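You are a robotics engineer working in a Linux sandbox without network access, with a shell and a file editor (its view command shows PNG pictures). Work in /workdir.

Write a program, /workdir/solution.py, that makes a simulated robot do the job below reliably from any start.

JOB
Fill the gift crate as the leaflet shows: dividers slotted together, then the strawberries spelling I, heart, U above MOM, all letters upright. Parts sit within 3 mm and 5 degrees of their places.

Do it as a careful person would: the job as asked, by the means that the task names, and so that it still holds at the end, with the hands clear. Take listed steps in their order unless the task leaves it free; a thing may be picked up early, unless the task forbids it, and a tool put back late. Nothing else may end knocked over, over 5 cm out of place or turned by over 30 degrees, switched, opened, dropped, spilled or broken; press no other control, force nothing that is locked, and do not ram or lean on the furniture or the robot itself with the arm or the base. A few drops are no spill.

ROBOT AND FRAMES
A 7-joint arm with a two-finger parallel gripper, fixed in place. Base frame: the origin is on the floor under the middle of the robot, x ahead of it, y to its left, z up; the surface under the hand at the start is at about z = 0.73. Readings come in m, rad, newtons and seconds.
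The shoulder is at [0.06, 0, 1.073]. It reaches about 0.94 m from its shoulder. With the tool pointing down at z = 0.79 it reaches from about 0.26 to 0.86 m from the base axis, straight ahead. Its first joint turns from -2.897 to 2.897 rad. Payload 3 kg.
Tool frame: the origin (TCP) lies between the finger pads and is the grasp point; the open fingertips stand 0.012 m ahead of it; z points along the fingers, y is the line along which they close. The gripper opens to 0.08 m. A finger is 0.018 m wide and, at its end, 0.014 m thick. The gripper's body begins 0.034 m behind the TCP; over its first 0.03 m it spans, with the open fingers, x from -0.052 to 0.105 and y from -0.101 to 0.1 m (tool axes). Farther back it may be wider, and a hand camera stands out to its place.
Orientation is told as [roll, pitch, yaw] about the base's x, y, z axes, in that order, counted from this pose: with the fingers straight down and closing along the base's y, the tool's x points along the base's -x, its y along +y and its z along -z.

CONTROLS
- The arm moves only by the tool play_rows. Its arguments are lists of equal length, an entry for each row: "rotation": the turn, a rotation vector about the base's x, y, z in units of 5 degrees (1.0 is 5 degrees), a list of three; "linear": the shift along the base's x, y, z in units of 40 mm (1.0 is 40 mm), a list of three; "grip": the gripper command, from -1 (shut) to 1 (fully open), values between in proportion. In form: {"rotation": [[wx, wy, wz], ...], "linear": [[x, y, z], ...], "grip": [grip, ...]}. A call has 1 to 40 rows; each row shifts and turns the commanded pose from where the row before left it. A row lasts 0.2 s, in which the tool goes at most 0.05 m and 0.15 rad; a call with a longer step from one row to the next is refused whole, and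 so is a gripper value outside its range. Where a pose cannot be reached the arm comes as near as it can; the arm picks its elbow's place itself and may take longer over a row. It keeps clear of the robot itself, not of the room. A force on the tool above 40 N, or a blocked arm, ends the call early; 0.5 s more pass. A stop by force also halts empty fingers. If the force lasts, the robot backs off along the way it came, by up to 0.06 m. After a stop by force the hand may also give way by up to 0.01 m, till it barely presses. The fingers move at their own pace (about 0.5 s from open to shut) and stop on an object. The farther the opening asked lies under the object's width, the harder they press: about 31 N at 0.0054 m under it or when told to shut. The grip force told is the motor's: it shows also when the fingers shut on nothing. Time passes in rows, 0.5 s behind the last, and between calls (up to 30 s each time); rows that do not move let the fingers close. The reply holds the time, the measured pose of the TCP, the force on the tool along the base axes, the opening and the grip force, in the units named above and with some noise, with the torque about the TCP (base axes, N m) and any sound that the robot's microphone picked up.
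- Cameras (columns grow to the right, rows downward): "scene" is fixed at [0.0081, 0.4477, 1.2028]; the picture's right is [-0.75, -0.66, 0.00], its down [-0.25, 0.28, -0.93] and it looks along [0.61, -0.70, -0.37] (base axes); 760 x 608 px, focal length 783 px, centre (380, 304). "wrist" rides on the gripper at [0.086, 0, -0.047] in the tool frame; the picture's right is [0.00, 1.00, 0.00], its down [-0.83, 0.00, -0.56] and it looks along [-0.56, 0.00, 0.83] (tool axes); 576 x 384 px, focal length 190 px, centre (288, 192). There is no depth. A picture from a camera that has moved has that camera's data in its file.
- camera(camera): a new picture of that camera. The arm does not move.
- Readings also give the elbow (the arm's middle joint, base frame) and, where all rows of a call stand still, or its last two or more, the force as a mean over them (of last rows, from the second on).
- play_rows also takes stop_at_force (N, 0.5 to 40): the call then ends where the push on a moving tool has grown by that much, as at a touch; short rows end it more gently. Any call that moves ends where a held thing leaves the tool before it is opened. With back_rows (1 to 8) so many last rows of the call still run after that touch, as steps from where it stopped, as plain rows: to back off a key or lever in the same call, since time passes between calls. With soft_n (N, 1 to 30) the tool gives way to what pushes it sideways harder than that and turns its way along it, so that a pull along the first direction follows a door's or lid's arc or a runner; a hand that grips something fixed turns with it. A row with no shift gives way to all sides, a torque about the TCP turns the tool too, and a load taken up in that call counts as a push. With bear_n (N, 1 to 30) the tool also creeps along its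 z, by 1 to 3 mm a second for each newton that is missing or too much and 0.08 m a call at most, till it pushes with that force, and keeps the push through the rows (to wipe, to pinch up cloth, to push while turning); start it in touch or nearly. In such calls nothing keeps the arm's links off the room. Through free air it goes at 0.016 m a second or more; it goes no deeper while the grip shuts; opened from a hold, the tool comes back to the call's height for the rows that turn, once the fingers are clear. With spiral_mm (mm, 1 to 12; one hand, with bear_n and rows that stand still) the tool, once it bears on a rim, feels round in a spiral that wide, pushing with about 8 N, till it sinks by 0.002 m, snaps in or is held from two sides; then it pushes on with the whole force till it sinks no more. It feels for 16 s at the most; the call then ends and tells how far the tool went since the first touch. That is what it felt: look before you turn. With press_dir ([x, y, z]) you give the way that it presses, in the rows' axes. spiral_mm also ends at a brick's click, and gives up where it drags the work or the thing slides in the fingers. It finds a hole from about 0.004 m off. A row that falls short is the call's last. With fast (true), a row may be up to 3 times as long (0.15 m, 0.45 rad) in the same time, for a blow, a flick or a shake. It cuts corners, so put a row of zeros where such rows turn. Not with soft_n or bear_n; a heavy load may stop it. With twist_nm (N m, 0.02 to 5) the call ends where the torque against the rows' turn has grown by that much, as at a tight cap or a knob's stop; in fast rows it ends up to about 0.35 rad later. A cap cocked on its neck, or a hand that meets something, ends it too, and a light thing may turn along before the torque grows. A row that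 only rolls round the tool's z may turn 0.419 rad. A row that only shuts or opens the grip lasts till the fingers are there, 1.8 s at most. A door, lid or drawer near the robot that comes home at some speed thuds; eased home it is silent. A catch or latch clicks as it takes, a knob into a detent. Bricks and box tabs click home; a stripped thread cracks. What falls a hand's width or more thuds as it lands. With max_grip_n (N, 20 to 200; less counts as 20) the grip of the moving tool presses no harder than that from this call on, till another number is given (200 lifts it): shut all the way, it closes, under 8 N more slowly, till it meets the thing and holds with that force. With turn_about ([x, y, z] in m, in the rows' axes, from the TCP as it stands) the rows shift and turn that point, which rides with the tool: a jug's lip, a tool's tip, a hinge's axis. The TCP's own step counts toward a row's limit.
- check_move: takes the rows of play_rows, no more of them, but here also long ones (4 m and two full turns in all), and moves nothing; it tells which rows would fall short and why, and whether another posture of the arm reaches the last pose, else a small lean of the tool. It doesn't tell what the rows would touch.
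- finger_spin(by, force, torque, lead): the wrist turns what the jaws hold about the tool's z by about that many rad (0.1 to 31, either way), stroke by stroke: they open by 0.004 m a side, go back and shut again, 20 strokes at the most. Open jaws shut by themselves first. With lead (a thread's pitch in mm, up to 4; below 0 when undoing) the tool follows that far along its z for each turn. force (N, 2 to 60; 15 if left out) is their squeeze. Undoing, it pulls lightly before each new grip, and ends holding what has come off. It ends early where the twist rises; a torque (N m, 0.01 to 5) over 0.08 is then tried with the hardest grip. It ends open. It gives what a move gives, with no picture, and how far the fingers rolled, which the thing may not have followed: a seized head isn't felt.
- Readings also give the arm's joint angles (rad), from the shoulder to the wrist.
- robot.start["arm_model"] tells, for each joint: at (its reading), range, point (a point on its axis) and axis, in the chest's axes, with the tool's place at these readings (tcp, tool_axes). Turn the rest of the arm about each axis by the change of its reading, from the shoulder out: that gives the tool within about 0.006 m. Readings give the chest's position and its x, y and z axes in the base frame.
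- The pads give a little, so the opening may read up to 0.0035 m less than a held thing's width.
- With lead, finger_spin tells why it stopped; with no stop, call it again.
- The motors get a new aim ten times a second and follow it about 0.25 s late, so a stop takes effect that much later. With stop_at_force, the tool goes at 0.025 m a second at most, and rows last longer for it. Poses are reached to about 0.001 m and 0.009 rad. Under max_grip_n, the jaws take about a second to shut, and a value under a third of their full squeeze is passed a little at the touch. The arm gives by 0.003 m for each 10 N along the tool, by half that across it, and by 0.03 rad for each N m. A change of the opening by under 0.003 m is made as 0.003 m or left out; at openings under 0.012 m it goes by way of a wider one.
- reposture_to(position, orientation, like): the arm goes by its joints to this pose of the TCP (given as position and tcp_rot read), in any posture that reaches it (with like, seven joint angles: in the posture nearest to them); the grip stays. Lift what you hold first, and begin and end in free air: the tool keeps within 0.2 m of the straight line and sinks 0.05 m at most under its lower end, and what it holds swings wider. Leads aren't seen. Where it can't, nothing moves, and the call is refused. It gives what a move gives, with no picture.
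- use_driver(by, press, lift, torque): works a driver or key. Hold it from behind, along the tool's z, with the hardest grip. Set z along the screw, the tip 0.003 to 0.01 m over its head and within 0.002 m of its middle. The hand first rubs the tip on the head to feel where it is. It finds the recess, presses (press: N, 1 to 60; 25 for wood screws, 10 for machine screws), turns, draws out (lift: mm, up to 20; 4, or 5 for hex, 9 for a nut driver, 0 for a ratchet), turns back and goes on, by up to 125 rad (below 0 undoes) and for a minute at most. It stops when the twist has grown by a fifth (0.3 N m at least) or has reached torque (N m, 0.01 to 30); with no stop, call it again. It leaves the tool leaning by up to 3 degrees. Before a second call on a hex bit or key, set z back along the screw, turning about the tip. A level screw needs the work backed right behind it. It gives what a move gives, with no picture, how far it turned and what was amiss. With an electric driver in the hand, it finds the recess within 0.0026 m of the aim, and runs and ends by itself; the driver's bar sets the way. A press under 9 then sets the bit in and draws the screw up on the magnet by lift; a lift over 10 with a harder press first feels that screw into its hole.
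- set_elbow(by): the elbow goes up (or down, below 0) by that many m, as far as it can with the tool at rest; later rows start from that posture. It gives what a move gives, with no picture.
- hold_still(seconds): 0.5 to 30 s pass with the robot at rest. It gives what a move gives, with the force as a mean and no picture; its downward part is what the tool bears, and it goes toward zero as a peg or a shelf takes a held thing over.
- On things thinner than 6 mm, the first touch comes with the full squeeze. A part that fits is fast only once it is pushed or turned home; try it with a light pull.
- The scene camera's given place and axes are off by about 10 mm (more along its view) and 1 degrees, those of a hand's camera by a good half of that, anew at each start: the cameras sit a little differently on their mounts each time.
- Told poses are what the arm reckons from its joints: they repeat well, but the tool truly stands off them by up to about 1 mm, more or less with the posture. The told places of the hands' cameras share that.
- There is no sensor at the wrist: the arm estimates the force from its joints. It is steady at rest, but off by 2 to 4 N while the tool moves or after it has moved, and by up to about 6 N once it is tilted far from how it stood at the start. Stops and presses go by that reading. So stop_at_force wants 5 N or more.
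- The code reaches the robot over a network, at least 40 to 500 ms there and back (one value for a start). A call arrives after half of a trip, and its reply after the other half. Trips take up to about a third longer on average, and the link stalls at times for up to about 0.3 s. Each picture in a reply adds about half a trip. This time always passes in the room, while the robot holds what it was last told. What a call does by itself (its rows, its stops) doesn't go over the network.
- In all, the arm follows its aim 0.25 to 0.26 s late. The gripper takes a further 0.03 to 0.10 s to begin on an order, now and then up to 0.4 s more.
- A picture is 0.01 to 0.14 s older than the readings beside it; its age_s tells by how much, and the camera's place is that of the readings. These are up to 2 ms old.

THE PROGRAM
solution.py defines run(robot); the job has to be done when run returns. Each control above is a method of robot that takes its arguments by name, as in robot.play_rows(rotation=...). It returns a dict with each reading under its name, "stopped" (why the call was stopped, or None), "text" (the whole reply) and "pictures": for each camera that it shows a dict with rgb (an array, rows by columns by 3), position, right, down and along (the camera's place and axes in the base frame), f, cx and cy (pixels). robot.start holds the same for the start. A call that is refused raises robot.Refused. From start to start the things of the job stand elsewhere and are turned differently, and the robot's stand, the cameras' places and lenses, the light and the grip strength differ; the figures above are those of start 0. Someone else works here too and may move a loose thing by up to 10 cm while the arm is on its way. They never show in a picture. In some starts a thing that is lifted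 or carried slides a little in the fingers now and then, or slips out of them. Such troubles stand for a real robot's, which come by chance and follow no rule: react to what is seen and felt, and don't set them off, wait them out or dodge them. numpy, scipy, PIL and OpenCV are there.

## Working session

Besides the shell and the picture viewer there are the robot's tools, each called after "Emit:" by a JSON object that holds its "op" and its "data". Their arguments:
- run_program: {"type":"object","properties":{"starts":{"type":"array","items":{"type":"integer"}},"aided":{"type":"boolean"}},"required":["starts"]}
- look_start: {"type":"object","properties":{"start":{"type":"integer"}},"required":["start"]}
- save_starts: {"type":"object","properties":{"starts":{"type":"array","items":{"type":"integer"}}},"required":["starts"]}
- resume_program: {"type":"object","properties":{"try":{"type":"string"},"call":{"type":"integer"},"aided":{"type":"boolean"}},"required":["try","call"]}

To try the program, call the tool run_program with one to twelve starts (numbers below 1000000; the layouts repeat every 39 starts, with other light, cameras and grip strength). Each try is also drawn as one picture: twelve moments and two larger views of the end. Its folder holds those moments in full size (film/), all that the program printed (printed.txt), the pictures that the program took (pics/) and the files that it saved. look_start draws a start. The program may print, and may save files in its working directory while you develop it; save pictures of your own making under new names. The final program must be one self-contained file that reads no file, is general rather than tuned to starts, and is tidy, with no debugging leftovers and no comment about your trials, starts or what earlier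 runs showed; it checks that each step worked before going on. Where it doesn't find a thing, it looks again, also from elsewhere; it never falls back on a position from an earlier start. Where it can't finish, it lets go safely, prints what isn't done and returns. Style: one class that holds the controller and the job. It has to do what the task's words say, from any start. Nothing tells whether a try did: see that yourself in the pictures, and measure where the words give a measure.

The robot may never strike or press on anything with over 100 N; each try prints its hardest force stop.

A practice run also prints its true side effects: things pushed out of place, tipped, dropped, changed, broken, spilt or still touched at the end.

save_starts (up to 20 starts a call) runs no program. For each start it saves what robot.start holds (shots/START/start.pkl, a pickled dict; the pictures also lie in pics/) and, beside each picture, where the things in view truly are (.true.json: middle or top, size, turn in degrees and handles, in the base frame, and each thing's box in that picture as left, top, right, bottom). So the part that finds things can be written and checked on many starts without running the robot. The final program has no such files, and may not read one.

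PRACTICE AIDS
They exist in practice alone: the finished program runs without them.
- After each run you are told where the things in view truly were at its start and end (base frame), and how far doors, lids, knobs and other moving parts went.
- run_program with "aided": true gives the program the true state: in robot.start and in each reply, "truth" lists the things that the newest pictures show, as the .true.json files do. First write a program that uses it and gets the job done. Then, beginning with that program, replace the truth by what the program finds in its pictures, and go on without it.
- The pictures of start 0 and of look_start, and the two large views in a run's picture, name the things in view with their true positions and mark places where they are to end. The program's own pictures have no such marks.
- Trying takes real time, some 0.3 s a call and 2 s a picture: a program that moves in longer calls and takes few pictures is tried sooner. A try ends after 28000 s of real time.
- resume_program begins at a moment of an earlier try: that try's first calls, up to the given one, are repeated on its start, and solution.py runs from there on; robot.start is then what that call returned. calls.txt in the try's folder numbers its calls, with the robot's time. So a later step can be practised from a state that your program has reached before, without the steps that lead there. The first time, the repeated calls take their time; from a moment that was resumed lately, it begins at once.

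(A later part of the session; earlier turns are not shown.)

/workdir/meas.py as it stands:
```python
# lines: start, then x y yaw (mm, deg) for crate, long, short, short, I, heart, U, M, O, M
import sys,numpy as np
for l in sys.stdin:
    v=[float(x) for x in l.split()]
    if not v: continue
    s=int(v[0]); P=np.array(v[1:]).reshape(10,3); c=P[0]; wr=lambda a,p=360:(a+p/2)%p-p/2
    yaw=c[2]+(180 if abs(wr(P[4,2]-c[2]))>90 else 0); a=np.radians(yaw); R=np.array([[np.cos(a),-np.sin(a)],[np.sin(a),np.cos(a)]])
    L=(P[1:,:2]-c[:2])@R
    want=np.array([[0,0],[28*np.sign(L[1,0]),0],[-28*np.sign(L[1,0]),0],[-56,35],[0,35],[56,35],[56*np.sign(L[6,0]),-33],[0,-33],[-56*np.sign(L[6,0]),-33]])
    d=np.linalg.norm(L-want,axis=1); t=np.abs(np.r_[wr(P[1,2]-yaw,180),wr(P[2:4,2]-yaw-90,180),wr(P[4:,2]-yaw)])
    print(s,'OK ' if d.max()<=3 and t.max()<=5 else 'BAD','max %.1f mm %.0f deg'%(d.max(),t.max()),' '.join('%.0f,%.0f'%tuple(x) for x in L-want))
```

View /workdir/runs/075_start246/film.png

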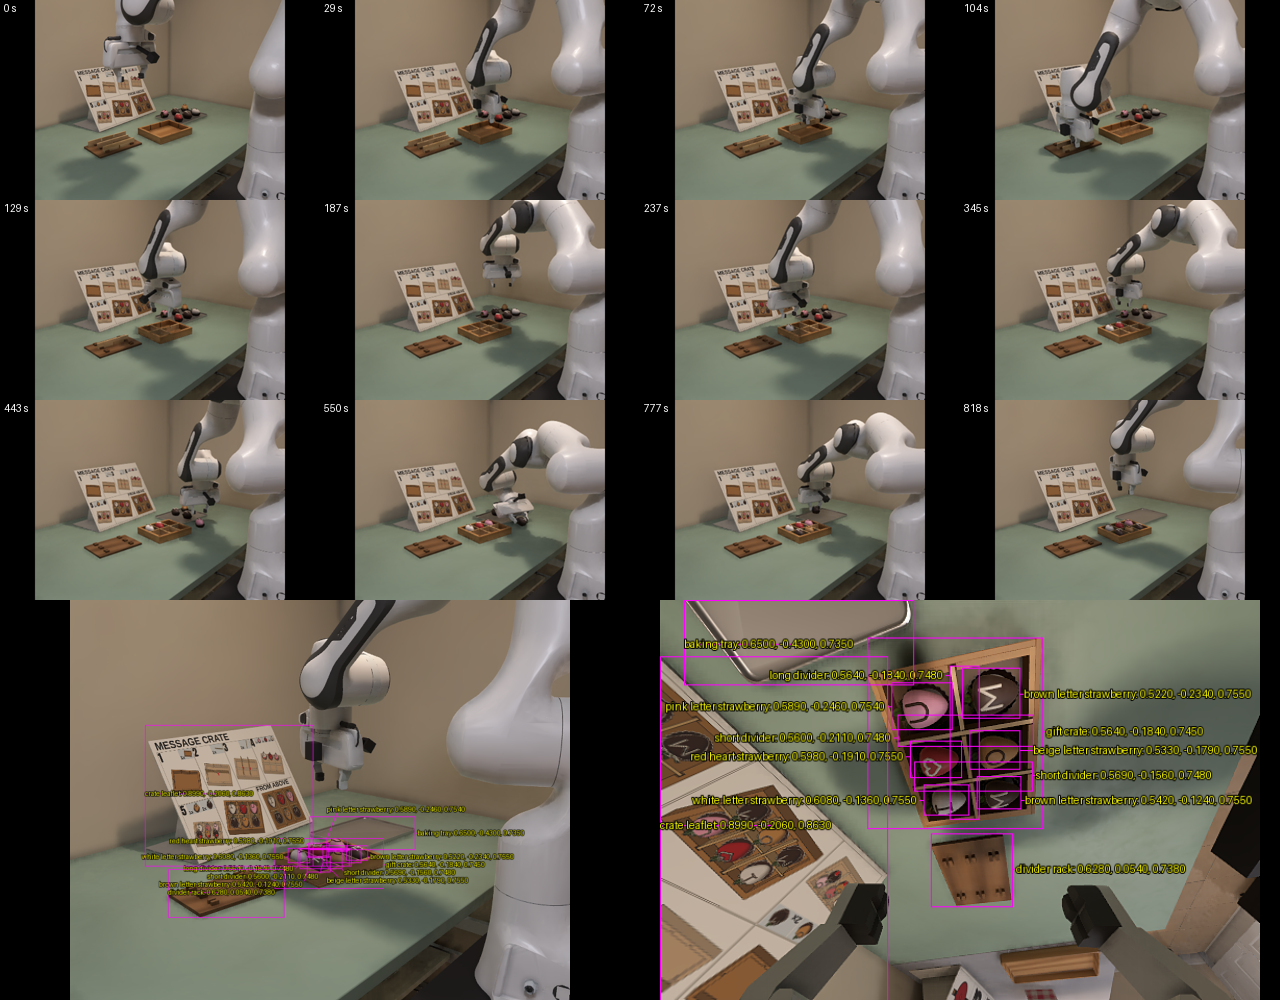

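Emit:
{"op": "run_program", "data": {"starts": [247,248,249,250,251,252,253,254,255,256,257,258], "aided": false}}

```text
start 247: the program ran to its end; ended at 693 s after 320 calls; force stops 0; side effects: none; picture: runs/076_start247/film.png
truly, at the start (base frame, m): gift crate middle [0.57, 0.439, 0.745], turned -39.0 degrees; long divider middle [0.408, 0.668, 0.75], turned -25.0 degrees; short divider middle [0.375, 0.596, 0.75], turned -25.0 degrees; short divider middle [0.391, 0.632, 0.75], turned -25.0 degrees; white letter strawberry middle [0.779, 0.215, 0.753], turned -31.0 degrees; red heart strawberry middle [0.608, 0.258, 0.749], turned -6.0 degrees; pink letter strawberry middle [0.73, 0.383, 0.752], turned 153.0 degrees; brown letter strawberry middle [0.786, 0.321, 0.753], turned -57.0 degrees; beige letter strawberry middle [0.835, 0.272, 0.753], turned -23.0 degrees; brown letter strawberry middle [0.729, 0.264, 0.753], turned -40.0 degrees
truly, at the end (base frame, m): gift crate middle [0.573, 0.449, 0.745], turned -40.0 degrees; long divider middle [0.572, 0.449, 0.748], turned -40.0 degrees; short divider middle [0.551, 0.467, 0.748], turned -130.0 degrees; short divider middle [0.594, 0.431, 0.748], turned -130.0 degrees; white letter strawberry middle [0.553, 0.511, 0.755], turned -39.0 degrees; red heart strawberry middle [0.597, 0.475, 0.755], turned -39.0 degrees; pink letter strawberry middle [0.638, 0.44, 0.754], turned -39.0 degrees; brown letter strawberry middle [0.594, 0.388, 0.755], turned -39.0 degrees; beige letter strawberry middle [0.552, 0.424, 0.755], turned -40.0 degrees; brown letter strawberry middle [0.509, 0.459, 0.755], turned -40.0 degrees; crate leaflet middle [0.685, 0.683, 0.863], turned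 -43.0 degrees; baking tray middle [0.756, 0.292, 0.735], turned -45.0 degrees; divider rack middle [0.392, 0.633, 0.738], turned -25.0 degrees
berry U: it met something over its cell
berry M: it slipped out of the fingers
berry M: it slipped out of the fingers
The crate is filled.

start 248: the program ran to its end; ended at 842 s after 397 calls; force stops 0; side effects: none; picture: runs/076_start248/film.png
truly, at the start (base frame, m): gift crate middle [0.715, -0.168, 0.745], turned 4.0 degrees; long divider middle [0.761, 0.095, 0.75], turned -90.0 degrees; short divider middle [0.681, 0.095, 0.75], turned -90.0 degrees; short divider middle [0.721, 0.095, 0.75], turned -90.0 degrees; white letter strawberry middle [0.698, -0.464, 0.753], turned -76.0 degrees; red heart strawberry middle [0.696, -0.365, 0.753], turned 2.0 degrees; pink letter strawberry middle [0.778, -0.324, 0.752], turned -82.0 degrees; brown letter strawberry middle [0.778, -0.395, 0.753], turned -102.0 degrees; beige letter strawberry middle [0.778, -0.464, 0.753], turned -68.0 degrees; brown letter strawberry middle [0.617, -0.328, 0.749], turned -56.0 degrees
truly, at the end (base frame, m): gift crate middle [0.716, -0.163, 0.745], turned 4.0 degrees; long divider middle [0.716, -0.163, 0.748], turned -176.0 degrees; short divider middle [0.688, -0.164, 0.748], turned -86.0 degrees; short divider middle [0.744, -0.161, 0.748], turned 94.0 degrees; white letter strawberry middle [0.775, -0.193, 0.755], turned -175.0 degrees; red heart strawberry middle [0.719, -0.199, 0.755], turned -175.0 degrees; pink letter strawberry middle [0.663, -0.202, 0.754], turned -175.0 degrees; brown letter strawberry middle [0.658, -0.134, 0.755], turned -176.0 degrees; beige letter strawberry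 middle [0.714, -0.13, 0.755], turned -176.0 degrees; brown letter strawberry middle [0.77, -0.127, 0.755], turned -175.0 degrees; baking tray middle [0.736, -0.395, 0.735], turned -90.0 degrees; crate leaflet middle [0.994, -0.063, 0.863], turned -90.0 degrees; divider rack middle [0.717, 0.092, 0.738], turned -90.0 degrees
short divider: it slipped out of the fingers
short divider: the fingers missed it
short divider: it slipped out of the fingers
short divider: the fingers met something on their way down
short divider: the fingers met something on their way down
short divider: the fingers missed it
short divider: the fingers met something on their way down
The crate is filled.

start 249: the program ran to its end; ended at 483 s after 243 calls; force stops 0; side effects: none; picture: runs/076_start249/film.png
truly, at the start (base frame, m): gift crate middle [0.638, -0.136, 0.745], turned -30.0 degrees; long divider middle [0.661, 0.095, 0.75], turned -90.0 degrees; short divider middle [0.581, 0.095, 0.75], turned -90.0 degrees; short divider middle [0.621, 0.095, 0.75], turned -90.0 degrees; white letter strawberry middle [0.597, -0.465, 0.753], turned -76.0 degrees; red heart strawberry middle [0.513, -0.307, 0.749], turned -91.0 degrees; pink letter strawberry middle [0.678, -0.325, 0.752], turned -82.0 degrees; brown letter strawberry middle [0.677, -0.395, 0.753], turned -102.0 degrees; beige letter strawberry middle [0.677, -0.464, 0.753], turned -68.0 degrees; brown letter strawberry middle [0.598, -0.395, 0.753], turned -85.0 degrees; divider rack middle [0.621, 0.095, 0.738], turned -90.0 degrees
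truly, at the end (base frame, m): gift crate middle [0.64, -0.129, 0.745], turned -31.0 degrees; long divider middle [0.64, -0.129, 0.748], turned 149.0 degrees; short divider middle [0.664, -0.143, 0.748], turned -121.0 degrees; short divider middle [0.616, -0.114, 0.748], turned -121.0 degrees; white letter strawberry middle [0.611, -0.07, 0.755], turned -31.0 degrees; red heart strawberry middle [0.659, -0.099, 0.755], turned -30.0 degrees; pink letter strawberry middle [0.707, -0.128, 0.754], turned -31.0 degrees; brown letter strawberry middle [0.576, -0.129, 0.755], turned -31.0 degrees; beige letter strawberry middle [0.624, -0.158, 0.755], turned -31.0 degrees; brown letter strawberry middle [0.672, -0.187, 0.755], turned -31.0 degrees; crate leaflet middle [0.902, -0.14, 0.863], turned -90.0 degrees; divider rack middle [0.623, 0.095, 0.738], turned -89.0 degrees; baking tray middle [0.636, -0.395, 0.735], turned -90.0 degrees
The crate is filled.

start 250: the program ran to its end; ended at 530 s after 255 calls; force stops 0; side effects: none; picture: runs/076_start250/film.png
truly, at the start (base frame, m): gift crate middle [0.525, 0.4, 0.745], turned -167.0 degrees; long divider middle [0.395, 0.612, 0.75], turned -51.0 degrees; short divider middle [0.333, 0.563, 0.75], turned -51.0 degrees; short divider middle [0.364, 0.587, 0.75], turned -51.0 degrees; white letter strawberry middle [0.736, 0.147, 0.753], turned -49.0 degrees; red heart strawberry middle [0.656, 0.153, 0.75], turned -42.0 degrees; pink letter strawberry middle [0.709, 0.32, 0.752], turned -37.0 degrees; brown letter strawberry middle [0.759, 0.27, 0.753], turned -57.0 degrees; beige letter strawberry middle [0.807, 0.221, 0.753], turned -23.0 degrees; brown letter strawberry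 middle [0.603, 0.207, 0.749], turned 15.0 degrees; divider rack middle [0.364, 0.587, 0.738], turned -51.0 degrees
truly, at the end (base frame, m): gift crate middle [0.527, 0.407, 0.745], turned -167.0 degrees; long divider middle [0.527, 0.407, 0.748], turned -167.0 degrees; short divider middle [0.554, 0.413, 0.748], turned -77.0 degrees; short divider middle [0.5, 0.401, 0.748], turned -77.0 degrees; white letter strawberry middle [0.464, 0.429, 0.755], turned 13.0 degrees; red heart strawberry middle [0.519, 0.44, 0.755], turned 13.0 degrees; pink letter strawberry middle [0.574, 0.453, 0.754], turned 13.0 degrees; brown letter strawberry middle [0.589, 0.387, 0.755], turned 13.0 degrees; beige letter strawberry middle [0.535, 0.375, 0.755], turned 13.0 degrees; brown letter strawberry middle [0.48, 0.363, 0.755], turned 13.0 degrees; crate leaflet middle [0.751, 0.583, 0.863], turned -51.0 degrees; divider rack middle [0.364, 0.588, 0.738], turned -52.0 degrees; baking tray middle [0.729, 0.241, 0.735], turned -45.0 degrees
The crate is filled.

start 251: the program ran to its end; ended at 604 s after 272 calls; force stops 0; side effects: none; picture: runs/076_start251/film.png
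truly, at the start (base frame, m): gift crate middle [0.62, -0.203, 0.745], turned -89.0 degrees; long divider middle [0.664, 0.042, 0.75], turned -81.0 degrees; short divider middle [0.585, 0.03, 0.75], turned -81.0 degrees; short divider middle [0.625, 0.036, 0.75], turned -81.0 degrees; white letter strawberry middle [0.517, -0.452, 0.749], turned 143.0 degrees; red heart strawberry middle [0.513, -0.341, 0.749], turned -103.0 degrees; pink letter strawberry middle [0.681, -0.362, 0.752], turned -80.0 degrees; brown letter strawberry middle [0.684, -0.432, 0.753], turned -100.0 degrees; beige letter strawberry middle [0.7, -0.517, 0.753], turned -47.0 degrees; brown letter strawberry middle [0.592, -0.376, 0.753], turned 98.0 degrees; divider rack middle [0.625, 0.036, 0.738], turned -81.0 degrees
truly, at the end (base frame, m): gift crate middle [0.622, -0.201, 0.745], turned -89.0 degrees; long divider middle [0.622, -0.201, 0.748], turned -89.0 degrees; short divider middle [0.621, -0.173, 0.748], turned -179.0 degrees; short divider middle [0.623, -0.229, 0.748], turned -179.0 degrees; white letter strawberry middle [0.657, -0.145, 0.755], turned -89.0 degrees; red heart strawberry middle [0.657, -0.201, 0.755], turned -88.0 degrees; pink letter strawberry middle [0.658, -0.257, 0.754], turned -89.0 degrees; brown letter strawberry middle [0.589, -0.257, 0.755], turned -89.0 degrees; beige letter strawberry middle [0.59, -0.202, 0.755], turned -89.0 degrees; brown letter strawberry middle [0.588, -0.146, 0.755], turned -89.0 degrees; crate leaflet middle [0.888, -0.229, 0.863], turned -101.0 degrees; baking tray middle [0.642, -0.434, 0.735], turned -88.0 degrees; divider rack middle [0.625, 0.036, 0.738], turned -81.0 degrees
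The crate is filled.

start 252: the program ran to its end; ended at 420 s after 223 calls; force stops 0; side effects: none; picture: runs/076_start252/film.png
truly, at the start (base frame, m): gift crate middle [0.544, 0.403, 0.745], turned 64.0 degrees; long divider middle [0.368, 0.645, 0.75], turned -21.0 degrees; short divider middle [0.339, 0.57, 0.75], turned -21.0 degrees; short divider middle [0.353, 0.607, 0.75], turned -21.0 degrees; white letter strawberry middle [0.76, 0.172, 0.753], turned -30.0 degrees; red heart strawberry middle [0.633, 0.256, 0.753], turned 67.0 degrees; pink letter strawberry middle [0.716, 0.327, 0.752], turned -36.0 degrees; brown letter strawberry middle [0.767, 0.278, 0.753], turned -56.0 degrees; beige letter strawberry middle [0.816, 0.229, 0.753], turned -22.0 degrees; brown letter strawberry middle [0.71, 0.221, 0.753], turned -39.0 degrees; divider rack middle [0.353, 0.607, 0.738], turned -21.0 degrees
truly, at the end (base frame, m): gift crate middle [0.538, 0.404, 0.745], turned 63.0 degrees; long divider middle [0.538, 0.404, 0.748], turned -117.0 degrees; short divider middle [0.551, 0.429, 0.748], turned -27.0 degrees; short divider middle [0.525, 0.379, 0.748], turned -27.0 degrees; white letter strawberry middle [0.594, 0.438, 0.755], turned -116.0 degrees; red heart strawberry middle [0.569, 0.388, 0.755], turned -117.0 degrees; pink letter strawberry middle [0.543, 0.338, 0.754], turned -116.0 degrees; brown letter strawberry middle [0.483, 0.369, 0.755], turned -116.0 degrees; beige letter strawberry middle [0.509, 0.418, 0.755], turned -115.0 degrees; brown letter strawberry middle [0.534, 0.469, 0.755], turned -116.0 degrees; baking tray middle [0.737, 0.248, 0.735], turned -44.0 degrees; crate leaflet middle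 [0.731, 0.643, 0.863], turned -44.0 degrees; divider rack middle [0.354, 0.608, 0.738], turned -21.0 degrees
The crate is filled.

start 253: the program ran to its end; ended at 710 s after 321 calls; force stops 0; side effects: none; picture: runs/076_start253/film.png
truly, at the start (base frame, m): gift crate middle [0.617, -0.142, 0.745], turned 69.0 degrees; long divider middle [0.667, 0.088, 0.75], turned -113.0 degrees; short divider middle [0.594, 0.119, 0.75], turned -113.0 degrees; short divider middle [0.63, 0.104, 0.75], turned -113.0 degrees; white letter strawberry middle [0.617, -0.464, 0.753], turned -102.0 degrees; red heart strawberry middle [0.599, -0.328, 0.753], turned -110.0 degrees; pink letter strawberry middle [0.697, -0.312, 0.752], turned -164.0 degrees; brown letter strawberry middle [0.693, -0.4, 0.753], turned 155.0 degrees; beige letter strawberry middle [0.692, -0.485, 0.753], turned 92.0 degrees; brown letter strawberry middle [0.517, -0.329, 0.749], turned 8.0 degrees
truly, at the end (base frame, m): gift crate middle [0.619, -0.14, 0.745], turned 69.0 degrees; long divider middle [0.619, -0.14, 0.748], turned -111.0 degrees; short divider middle [0.609, -0.166, 0.748], turned 159.0 degrees; short divider middle [0.629, -0.113, 0.748], turned 159.0 degrees; white letter strawberry middle [0.672, -0.099, 0.755], turned -110.0 degrees; red heart strawberry middle [0.652, -0.152, 0.755], turned -110.0 degrees; pink letter strawberry middle [0.632, -0.204, 0.754], turned -110.0 degrees; brown letter strawberry middle [0.569, -0.18, 0.755], turned -111.0 degrees; beige letter strawberry middle [0.589, -0.127, 0.755], turned -110.0 degrees; brown letter strawberry middle [0.609, -0.076, 0.755], turned -111.0 degrees; crate leaflet middle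 [0.914, -0.15, 0.863], turned -95.0 degrees; divider rack middle [0.631, 0.104, 0.738], turned -113.0 degrees; baking tray middle [0.638, -0.398, 0.735], turned -90.0 degrees
berry I: it slipped out of the fingers
berry U: it is no longer where it was
berry M: it is no longer where it was
The crate is filled.

start 254: the program ran to its end; ended at 573 s after 258 calls; force stops 0; side effects: none; picture: runs/076_start254/film.png
truly, at the start (base frame, m): gift crate middle [0.585, -0.188, 0.745], turned -135.0 degrees; long divider middle [0.661, 0.045, 0.75], turned -90.0 degrees; short divider middle [0.581, 0.045, 0.75], turned -90.0 degrees; short divider middle [0.621, 0.045, 0.75], turned -90.0 degrees; white letter strawberry middle [0.526, -0.396, 0.749], turned -3.0 degrees; red heart strawberry middle [0.6, -0.386, 0.753], turned -115.0 degrees; pink letter strawberry middle [0.68, -0.393, 0.752], turned -87.0 degrees; brown letter strawberry middle [0.673, -0.463, 0.753], turned -107.0 degrees; beige letter strawberry middle [0.689, -0.531, 0.753], turned 99.0 degrees; brown letter strawberry middle [0.586, -0.462, 0.753], turned -1.0 degrees; baking tray middle [0.632, -0.459, 0.735], turned -96.0 degrees
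truly, at the end (base frame, m): gift crate middle [0.536, -0.202, 0.745], turned -135.0 degrees; long divider middle [0.536, -0.202, 0.748], turned -135.0 degrees; short divider middle [0.555, -0.183, 0.748], turned 135.0 degrees; short divider middle [0.516, -0.222, 0.748], turned 135.0 degrees; white letter strawberry middle [0.601, -0.188, 0.755], turned -134.0 degrees; red heart strawberry middle [0.561, -0.227, 0.755], turned -133.0 degrees; pink letter strawberry middle [0.521, -0.267, 0.754], turned -134.0 degrees; brown letter strawberry middle [0.474, -0.218, 0.755], turned -134.0 degrees; beige letter strawberry middle [0.513, -0.18, 0.755], turned -133.0 degrees; brown letter strawberry middle [0.552, -0.14, 0.755], turned -134.0 degrees; divider rack middle [0.622, 0.045, 0.738], turned -90.0 degrees; baking tray middle [0.632, -0.459, 0.735], turned -96.0 degrees; crate leaflet middle [0.901, -0.163, 0.863], turned -93.0 degrees
long divider: the views of the crate don't agree
The crate is filled.

start 255: the program ran to its end; ended at 559 s after 267 calls; force stops 0; side effects: none; picture: runs/076_start255/film.png
truly, at the start (base frame, m): gift crate middle [0.741, 0.025, 0.745], turned -7.0 degrees; long divider middle [0.811, 0.256, 0.75], turned -80.0 degrees; short divider middle [0.733, 0.242, 0.75], turned -80.0 degrees; short divider middle [0.772, 0.249, 0.75], turned -80.0 degrees; white letter strawberry middle [0.754, -0.292, 0.753], turned -80.0 degrees; red heart strawberry middle [0.663, -0.185, 0.749], turned -10.0 degrees; pink letter strawberry middle [0.844, -0.159, 0.752], turned -86.0 degrees; brown letter strawberry middle [0.839, -0.229, 0.753], turned -106.0 degrees; beige letter strawberry middle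 [0.833, -0.298, 0.753], turned -72.0 degrees; brown letter strawberry middle [0.759, -0.223, 0.753], turned -89.0 degrees
truly, at the end (base frame, m): gift crate middle [0.745, 0.018, 0.745], turned -6.0 degrees; long divider middle [0.745, 0.018, 0.748], turned 173.0 degrees; short divider middle [0.717, 0.022, 0.748], turned -96.0 degrees; short divider middle [0.772, 0.015, 0.748], turned -97.0 degrees; white letter strawberry middle [0.692, 0.06, 0.755], turned -6.0 degrees; red heart strawberry middle [0.748, 0.054, 0.755], turned -6.0 degrees; pink letter strawberry middle [0.805, 0.047, 0.754], turned -6.0 degrees; brown letter strawberry middle [0.797, -0.021, 0.755], turned -6.0 degrees; beige letter strawberry middle [0.74, -0.014, 0.755], turned -6.0 degrees; brown letter strawberry middle [0.685, -0.008, 0.755], turned -7.0 degrees; divider rack middle [0.772, 0.249, 0.738], turned -80.0 degrees; baking tray middle [0.797, -0.226, 0.735], turned -94.0 degrees; crate leaflet middle [1.051, 0.032, 0.863], turned -98.0 degrees
berry M: it is no longer where it was
The crate is filled.

start 256: the program ran to its end; ended at 483 s after 243 calls; force stops 0; side effects: none; picture: runs/076_start256/film.png
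truly, at the start (base frame, m): gift crate middle [0.446, 0.487, 0.745], turned -125.0 degrees; long divider middle [0.342, 0.672, 0.75], turned -51.0 degrees; short divider middle [0.28, 0.622, 0.75], turned -51.0 degrees; short divider middle [0.311, 0.647, 0.75], turned -51.0 degrees; white letter strawberry middle [0.7, 0.226, 0.753], turned -37.0 degrees; red heart strawberry middle [0.658, 0.296, 0.753], turned 43.0 degrees; pink letter strawberry middle [0.674, 0.385, 0.752], turned -43.0 degrees; brown letter strawberry middle [0.718, 0.331, 0.753], turned -63.0 degrees; beige letter strawberry middle [0.762, 0.277, 0.753], turned -29.0 degrees; brown letter strawberry middle [0.588, 0.205, 0.749], turned -79.0 degrees; divider rack middle [0.311, 0.647, 0.738], turned -51.0 degrees; baking tray middle [0.686, 0.305, 0.735], turned -51.0 degrees; crate leaflet middle [0.664, 0.65, 0.863], turned -49.0 degrees
truly, at the end (base frame, m): gift crate middle [0.443, 0.482, 0.745], turned -125.0 degrees; long divider middle [0.443, 0.483, 0.748], turned -125.0 degrees; short divider middle [0.459, 0.506, 0.748], turned -35.0 degrees; short divider middle [0.427, 0.46, 0.748], turned -35.0 degrees; white letter strawberry middle [0.382, 0.457, 0.755], turned 56.0 degrees; red heart strawberry middle [0.414, 0.502, 0.755], turned 55.0 degrees; pink letter strawberry middle [0.447, 0.547, 0.754], turned 55.0 degrees; brown letter strawberry middle [0.438, 0.417, 0.755], turned 55.0 degrees; beige letter strawberry middle [0.469, 0.463, 0.755], turned 55.0 degrees; brown letter strawberry middle [0.503, 0.508, 0.755], turned 55.0 degrees; divider rack middle [0.311, 0.647, 0.738], turned -51.0 degrees; crate leaflet middle [0.664, 0.65, 0.863], turned -49.0 degrees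; baking tray middle [0.686, 0.305, 0.735], turned -51.0 degrees
The crate is filled.

start 257: the program ran to its end; ended at 576 s after 260 calls; force stops 0; side effects: none; picture: runs/076_start257/film.png
truly, at the start (base frame, m): gift crate middle [0.57, -0.15, 0.745], turned -12.0 degrees; long divider middle [0.661, 0.095, 0.75], turned -90.0 degrees; short divider middle [0.581, 0.095, 0.75], turned -90.0 degrees; short divider middle [0.621, 0.095, 0.75], turned -90.0 degrees; white letter strawberry middle [0.512, -0.408, 0.749], turned -154.0 degrees; red heart strawberry middle [0.608, -0.334, 0.753], turned -107.0 degrees; pink letter strawberry middle [0.687, -0.329, 0.752], turned -79.0 degrees; brown letter strawberry middle [0.691, -0.4, 0.753], turned -99.0 degrees; beige letter strawberry middle [0.72, -0.474, 0.753], turned -66.0 degrees; brown letter strawberry middle [0.623, -0.442, 0.753], turned -167.0 degrees
truly, at the end (base frame, m): gift crate middle [0.573, -0.15, 0.745], turned -13.0 degrees; long divider middle [0.573, -0.15, 0.748], turned 167.0 degrees; short divider middle [0.545, -0.144, 0.748], turned -103.0 degrees; short divider middle [0.6, -0.156, 0.748], turned -103.0 degrees; white letter strawberry middle [0.526, -0.104, 0.755], turned -13.0 degrees; red heart strawberry middle [0.581, -0.116, 0.755], turned -13.0 degrees; pink letter strawberry middle [0.636, -0.128, 0.754], turned -12.0 degrees; brown letter strawberry middle [0.511, -0.17, 0.755], turned -13.0 degrees; beige letter strawberry middle [0.565, -0.183, 0.755], turned -13.0 degrees; brown letter strawberry middle [0.619, -0.194, 0.755], turned -12.0 degrees; divider rack middle [0.621, 0.095, 0.738], turned -90.0 degrees; baking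 tray middle [0.65, -0.402, 0.735], turned -87.0 degrees; crate leaflet middle [0.889, -0.147, 0.863], turned -87.0 degrees
The crate is filled.

start 258: the program ran to its end; ended at 431 s after 207 calls; force stops 0; side effects: none; picture: runs/076_start258/film.png
truly, at the start (base frame, m): gift crate middle [0.487, 0.385, 0.745], turned 20.0 degrees; long divider middle [0.4, 0.605, 0.75], turned -45.0 degrees; short divider middle [0.344, 0.549, 0.75], turned -45.0 degrees; short divider middle [0.372, 0.577, 0.75], turned -45.0 degrees; white letter strawberry middle [0.738, 0.185, 0.753], turned -93.0 degrees; red heart strawberry middle [0.571, 0.237, 0.749], turned -136.0 degrees; pink letter strawberry middle [0.709, 0.351, 0.752], turned -39.0 degrees; brown letter strawberry middle [0.757, 0.299, 0.753], turned -59.0 degrees; beige letter strawberry middle [0.804, 0.248, 0.753], turned -25.0 degrees; brown letter strawberry middle [0.698, 0.245, 0.753], turned -42.0 degrees; baking tray middle [0.726, 0.271, 0.735], turned -47.0 degrees
truly, at the end (base frame, m): gift crate middle [0.489, 0.387, 0.745], turned 21.0 degrees; long divider middle [0.489, 0.387, 0.748], turned -159.0 degrees; short divider middle [0.462, 0.377, 0.748], turned -69.0 degrees; short divider middle [0.515, 0.397, 0.748], turned -70.0 degrees; white letter strawberry middle [0.424, 0.402, 0.755], turned 21.0 degrees; red heart strawberry middle [0.476, 0.421, 0.755], turned 21.0 degrees; pink letter strawberry middle [0.528, 0.441, 0.754], turned 22.0 degrees; brown letter strawberry middle [0.552, 0.377, 0.755], turned 21.0 degrees; beige letter strawberry middle [0.501, 0.358, 0.755], turned 21.0 degrees; brown letter strawberry middle [0.447, 0.337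, 0.755], turned 21.0 degrees; divider rack middle [0.372, 0.577, 0.738], turned -45.0 degrees; baking tray middle [0.726, 0.271, 0.735], turned -47.0 degrees; crate leaflet middle [0.735, 0.626, 0.863], turned -40.0 degrees
The crate is filled.
```

```bash
cd /workdir && python meas.py <<'E'
247 573 449 -40 572 449 -40 551 467 -130 594 431 -130 553 511 -39 597 475 -39 638 440 -39 594 388 -39 552 424 -40 509 459 -40
248 716 -163 4 716 -163 -176 688 -164 -86 744 -161 94 775 -193 -175 719 -199 -175 663 -202 -175 658 -134 -176 714 -130 -176 770 -127 -175
249 640 -129 -31 640 -129 149 664 -143 -121 616 -114 -121 611 -70 -31 659 -99 -30 707 -128 -31 576 -129 -31 624 -158 -31 672 -187 -31
250 527 407 -167 527 407 -167 554 413 -77 500 401 -77 464 429 13 519 440 13 574 453 13 589 387 13 535 375 13 480 363 13
251 622 -201 -89 622 -201 -89 621 -173 -179 623 -229 -179 657 -145 -89 657 -201 -88 658 -257 -89 589 -257 -89 590 -202 -89 588 -146 -89
252 538 404 63 538 404 -117 551 429 -27 525 379 -27 594 438 -116 569 388 -117 543 338 -116 483 369 -116 509 418 -115 534 469 -116
253 619 -140 69 619 -140 -111 609 -166 159 629 -113 159 672 -99 -110 652 -152 -110 632 -204 -110 569 -180 -111 589 -127 -110 609 -76 -111
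254 536 -202 -135 536 -202 -135 555 -183 135 516 -222 135 601 -188 -134 561 -227 -133 521 -267 -134 474 -218 -134 513 -180 -133 552 -140 -134
255 745 18 -6 745 18 173 717 22 -96 772 15 -97 692 60 -6 748 54 -6 805 47 -6 797 -21 -6 740 -14 -6 685 -8 -7
256 443 482 -125 443 483 -125 459 506 -35 427 460 -35 382 457 56 414 502 55 447 547 55 438 417 55 469 463 55 503 508 55
257 573 -150 -13 573 -150 167 545 -144 -103 600 -156 -103 526 -104 -13 581 -116 -13 636 -128 -12 511 -170 -13 565 -183 -13 619 -194 -12
258 489 387 21 489 387 -159 462 377 -69 515 397 -70 424 402 21 476 421 21 528 441 22 552 377 21 501 358 21 447 337 21
E
cat runs/076_start248/printed.txt; cat runs/076_start254/printed.txt; head -40 runs/076_start254/calls.txt | cut -c1-200
```

```text
247 OK  max 1.7 mm 1 deg -1,-1 -0,-0 -0,-0 1,-0 2,0 -0,-0 -1,-0 -0,0 1,-0
248 OK  max 1.2 mm 1 deg 0,0 0,-1 -0,-0 -1,-1 -0,1 -0,0 -0,0 -0,-0 -0,1
249 OK  max 1.3 mm 1 deg 0,0 -0,0 -0,0 1,1 1,1 1,0 1,0 1,-0 1,-0
250 OK  max 1.1 mm 0 deg 0,0 -0,-0 0,0 -0,1 -0,-1 0,-1 -0,-0 1,0 0,1
251 OK  max 1.2 mm 1 deg 0,0 -0,-1 0,1 1,1 1,-0 1,0 -1,-1 0,1 0,-0
252 OK  max 1.1 mm 2 deg 0,0 -0,0 0,-0 0,-1 0,-0 1,-1 0,-0 1,1 -0,-0
253 OK  max 1.4 mm 1 deg 0,0 -0,-0 -1,-0 -1,-0 -1,0 -1,0 -1,1 -1,0 -0,1
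254 OK  max 1.4 mm 2 deg 0,0 1,0 0,-0 0,1 0,0 1,0 -1,0 1,1 1,0
255 OK  max 1.8 mm 1 deg 0,0 -0,1 -1,-0 -1,1 -1,1 1,0 -0,-0 -2,1 -1,1
256 OK  max 1.3 mm 1 deg 1,1 1,1 1,0 1,1 -0,0 -0,-1 -0,-0 -1,1 -0,-1
257 OK  max 1.4 mm 1 deg 0,0 -1,-0 -0,0 -0,-1 0,-0 0,1 0,-0 -0,-1 -1,0
258 OK  max 2.4 mm 1 deg 0,0 -1,0 -0,0 1,2 0,1 -0,1 -1,1 1,2 -1,1
short divider: it slipped out of the fingers
short divider: the fingers missed it
short divider: it slipped out of the fingers
short divider: the fingers met something on their way down
short divider: the fingers met something on their way down
short divider: the fingers missed it
short divider: the fingers met something on their way down
The crate is filled.
long divider: the views of the crate don't agree
The crate is filled.
1 0.3 s camera
2 5.3 s play_rows
3 5.5 s camera
4 11.2 s play_rows
5 11.5 s camera
6 16.3 s play_rows
7 16.5 s camera
8 21.0 s play_rows
9 21.2 s camera
10 26.0 s play_rows
11 26.3 s camera
12 30.7 s play_rows
13 31.0 s camera
14 35.0 s play_rows
15 35.2 s camera
16 36.4 s camera
17 45.5 s play_rows
18 45.8 s camera
19 51.0 s play_rows
20 51.2 s camera
21 56.0 s play_rows
22 56.3 s camera
23 60.7 s play_rows
24 60.9 s camera
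25 65.7 s play_rows
26 65.9 s camera
27 70.2 s play_rows
28 70.5 s camera
29 74.5 s play_rows
30 74.7 s camera
31 81.0 s play_rows
32 81.3 s camera
33 86.9 s play_rows
34 87.1 s camera
35 89.4 s play_rows
36 89.7 s camera
37 95.8 s play_rows
38 96.0 s camera
39 103.2 s play_rows
40 103.4 s camera
```

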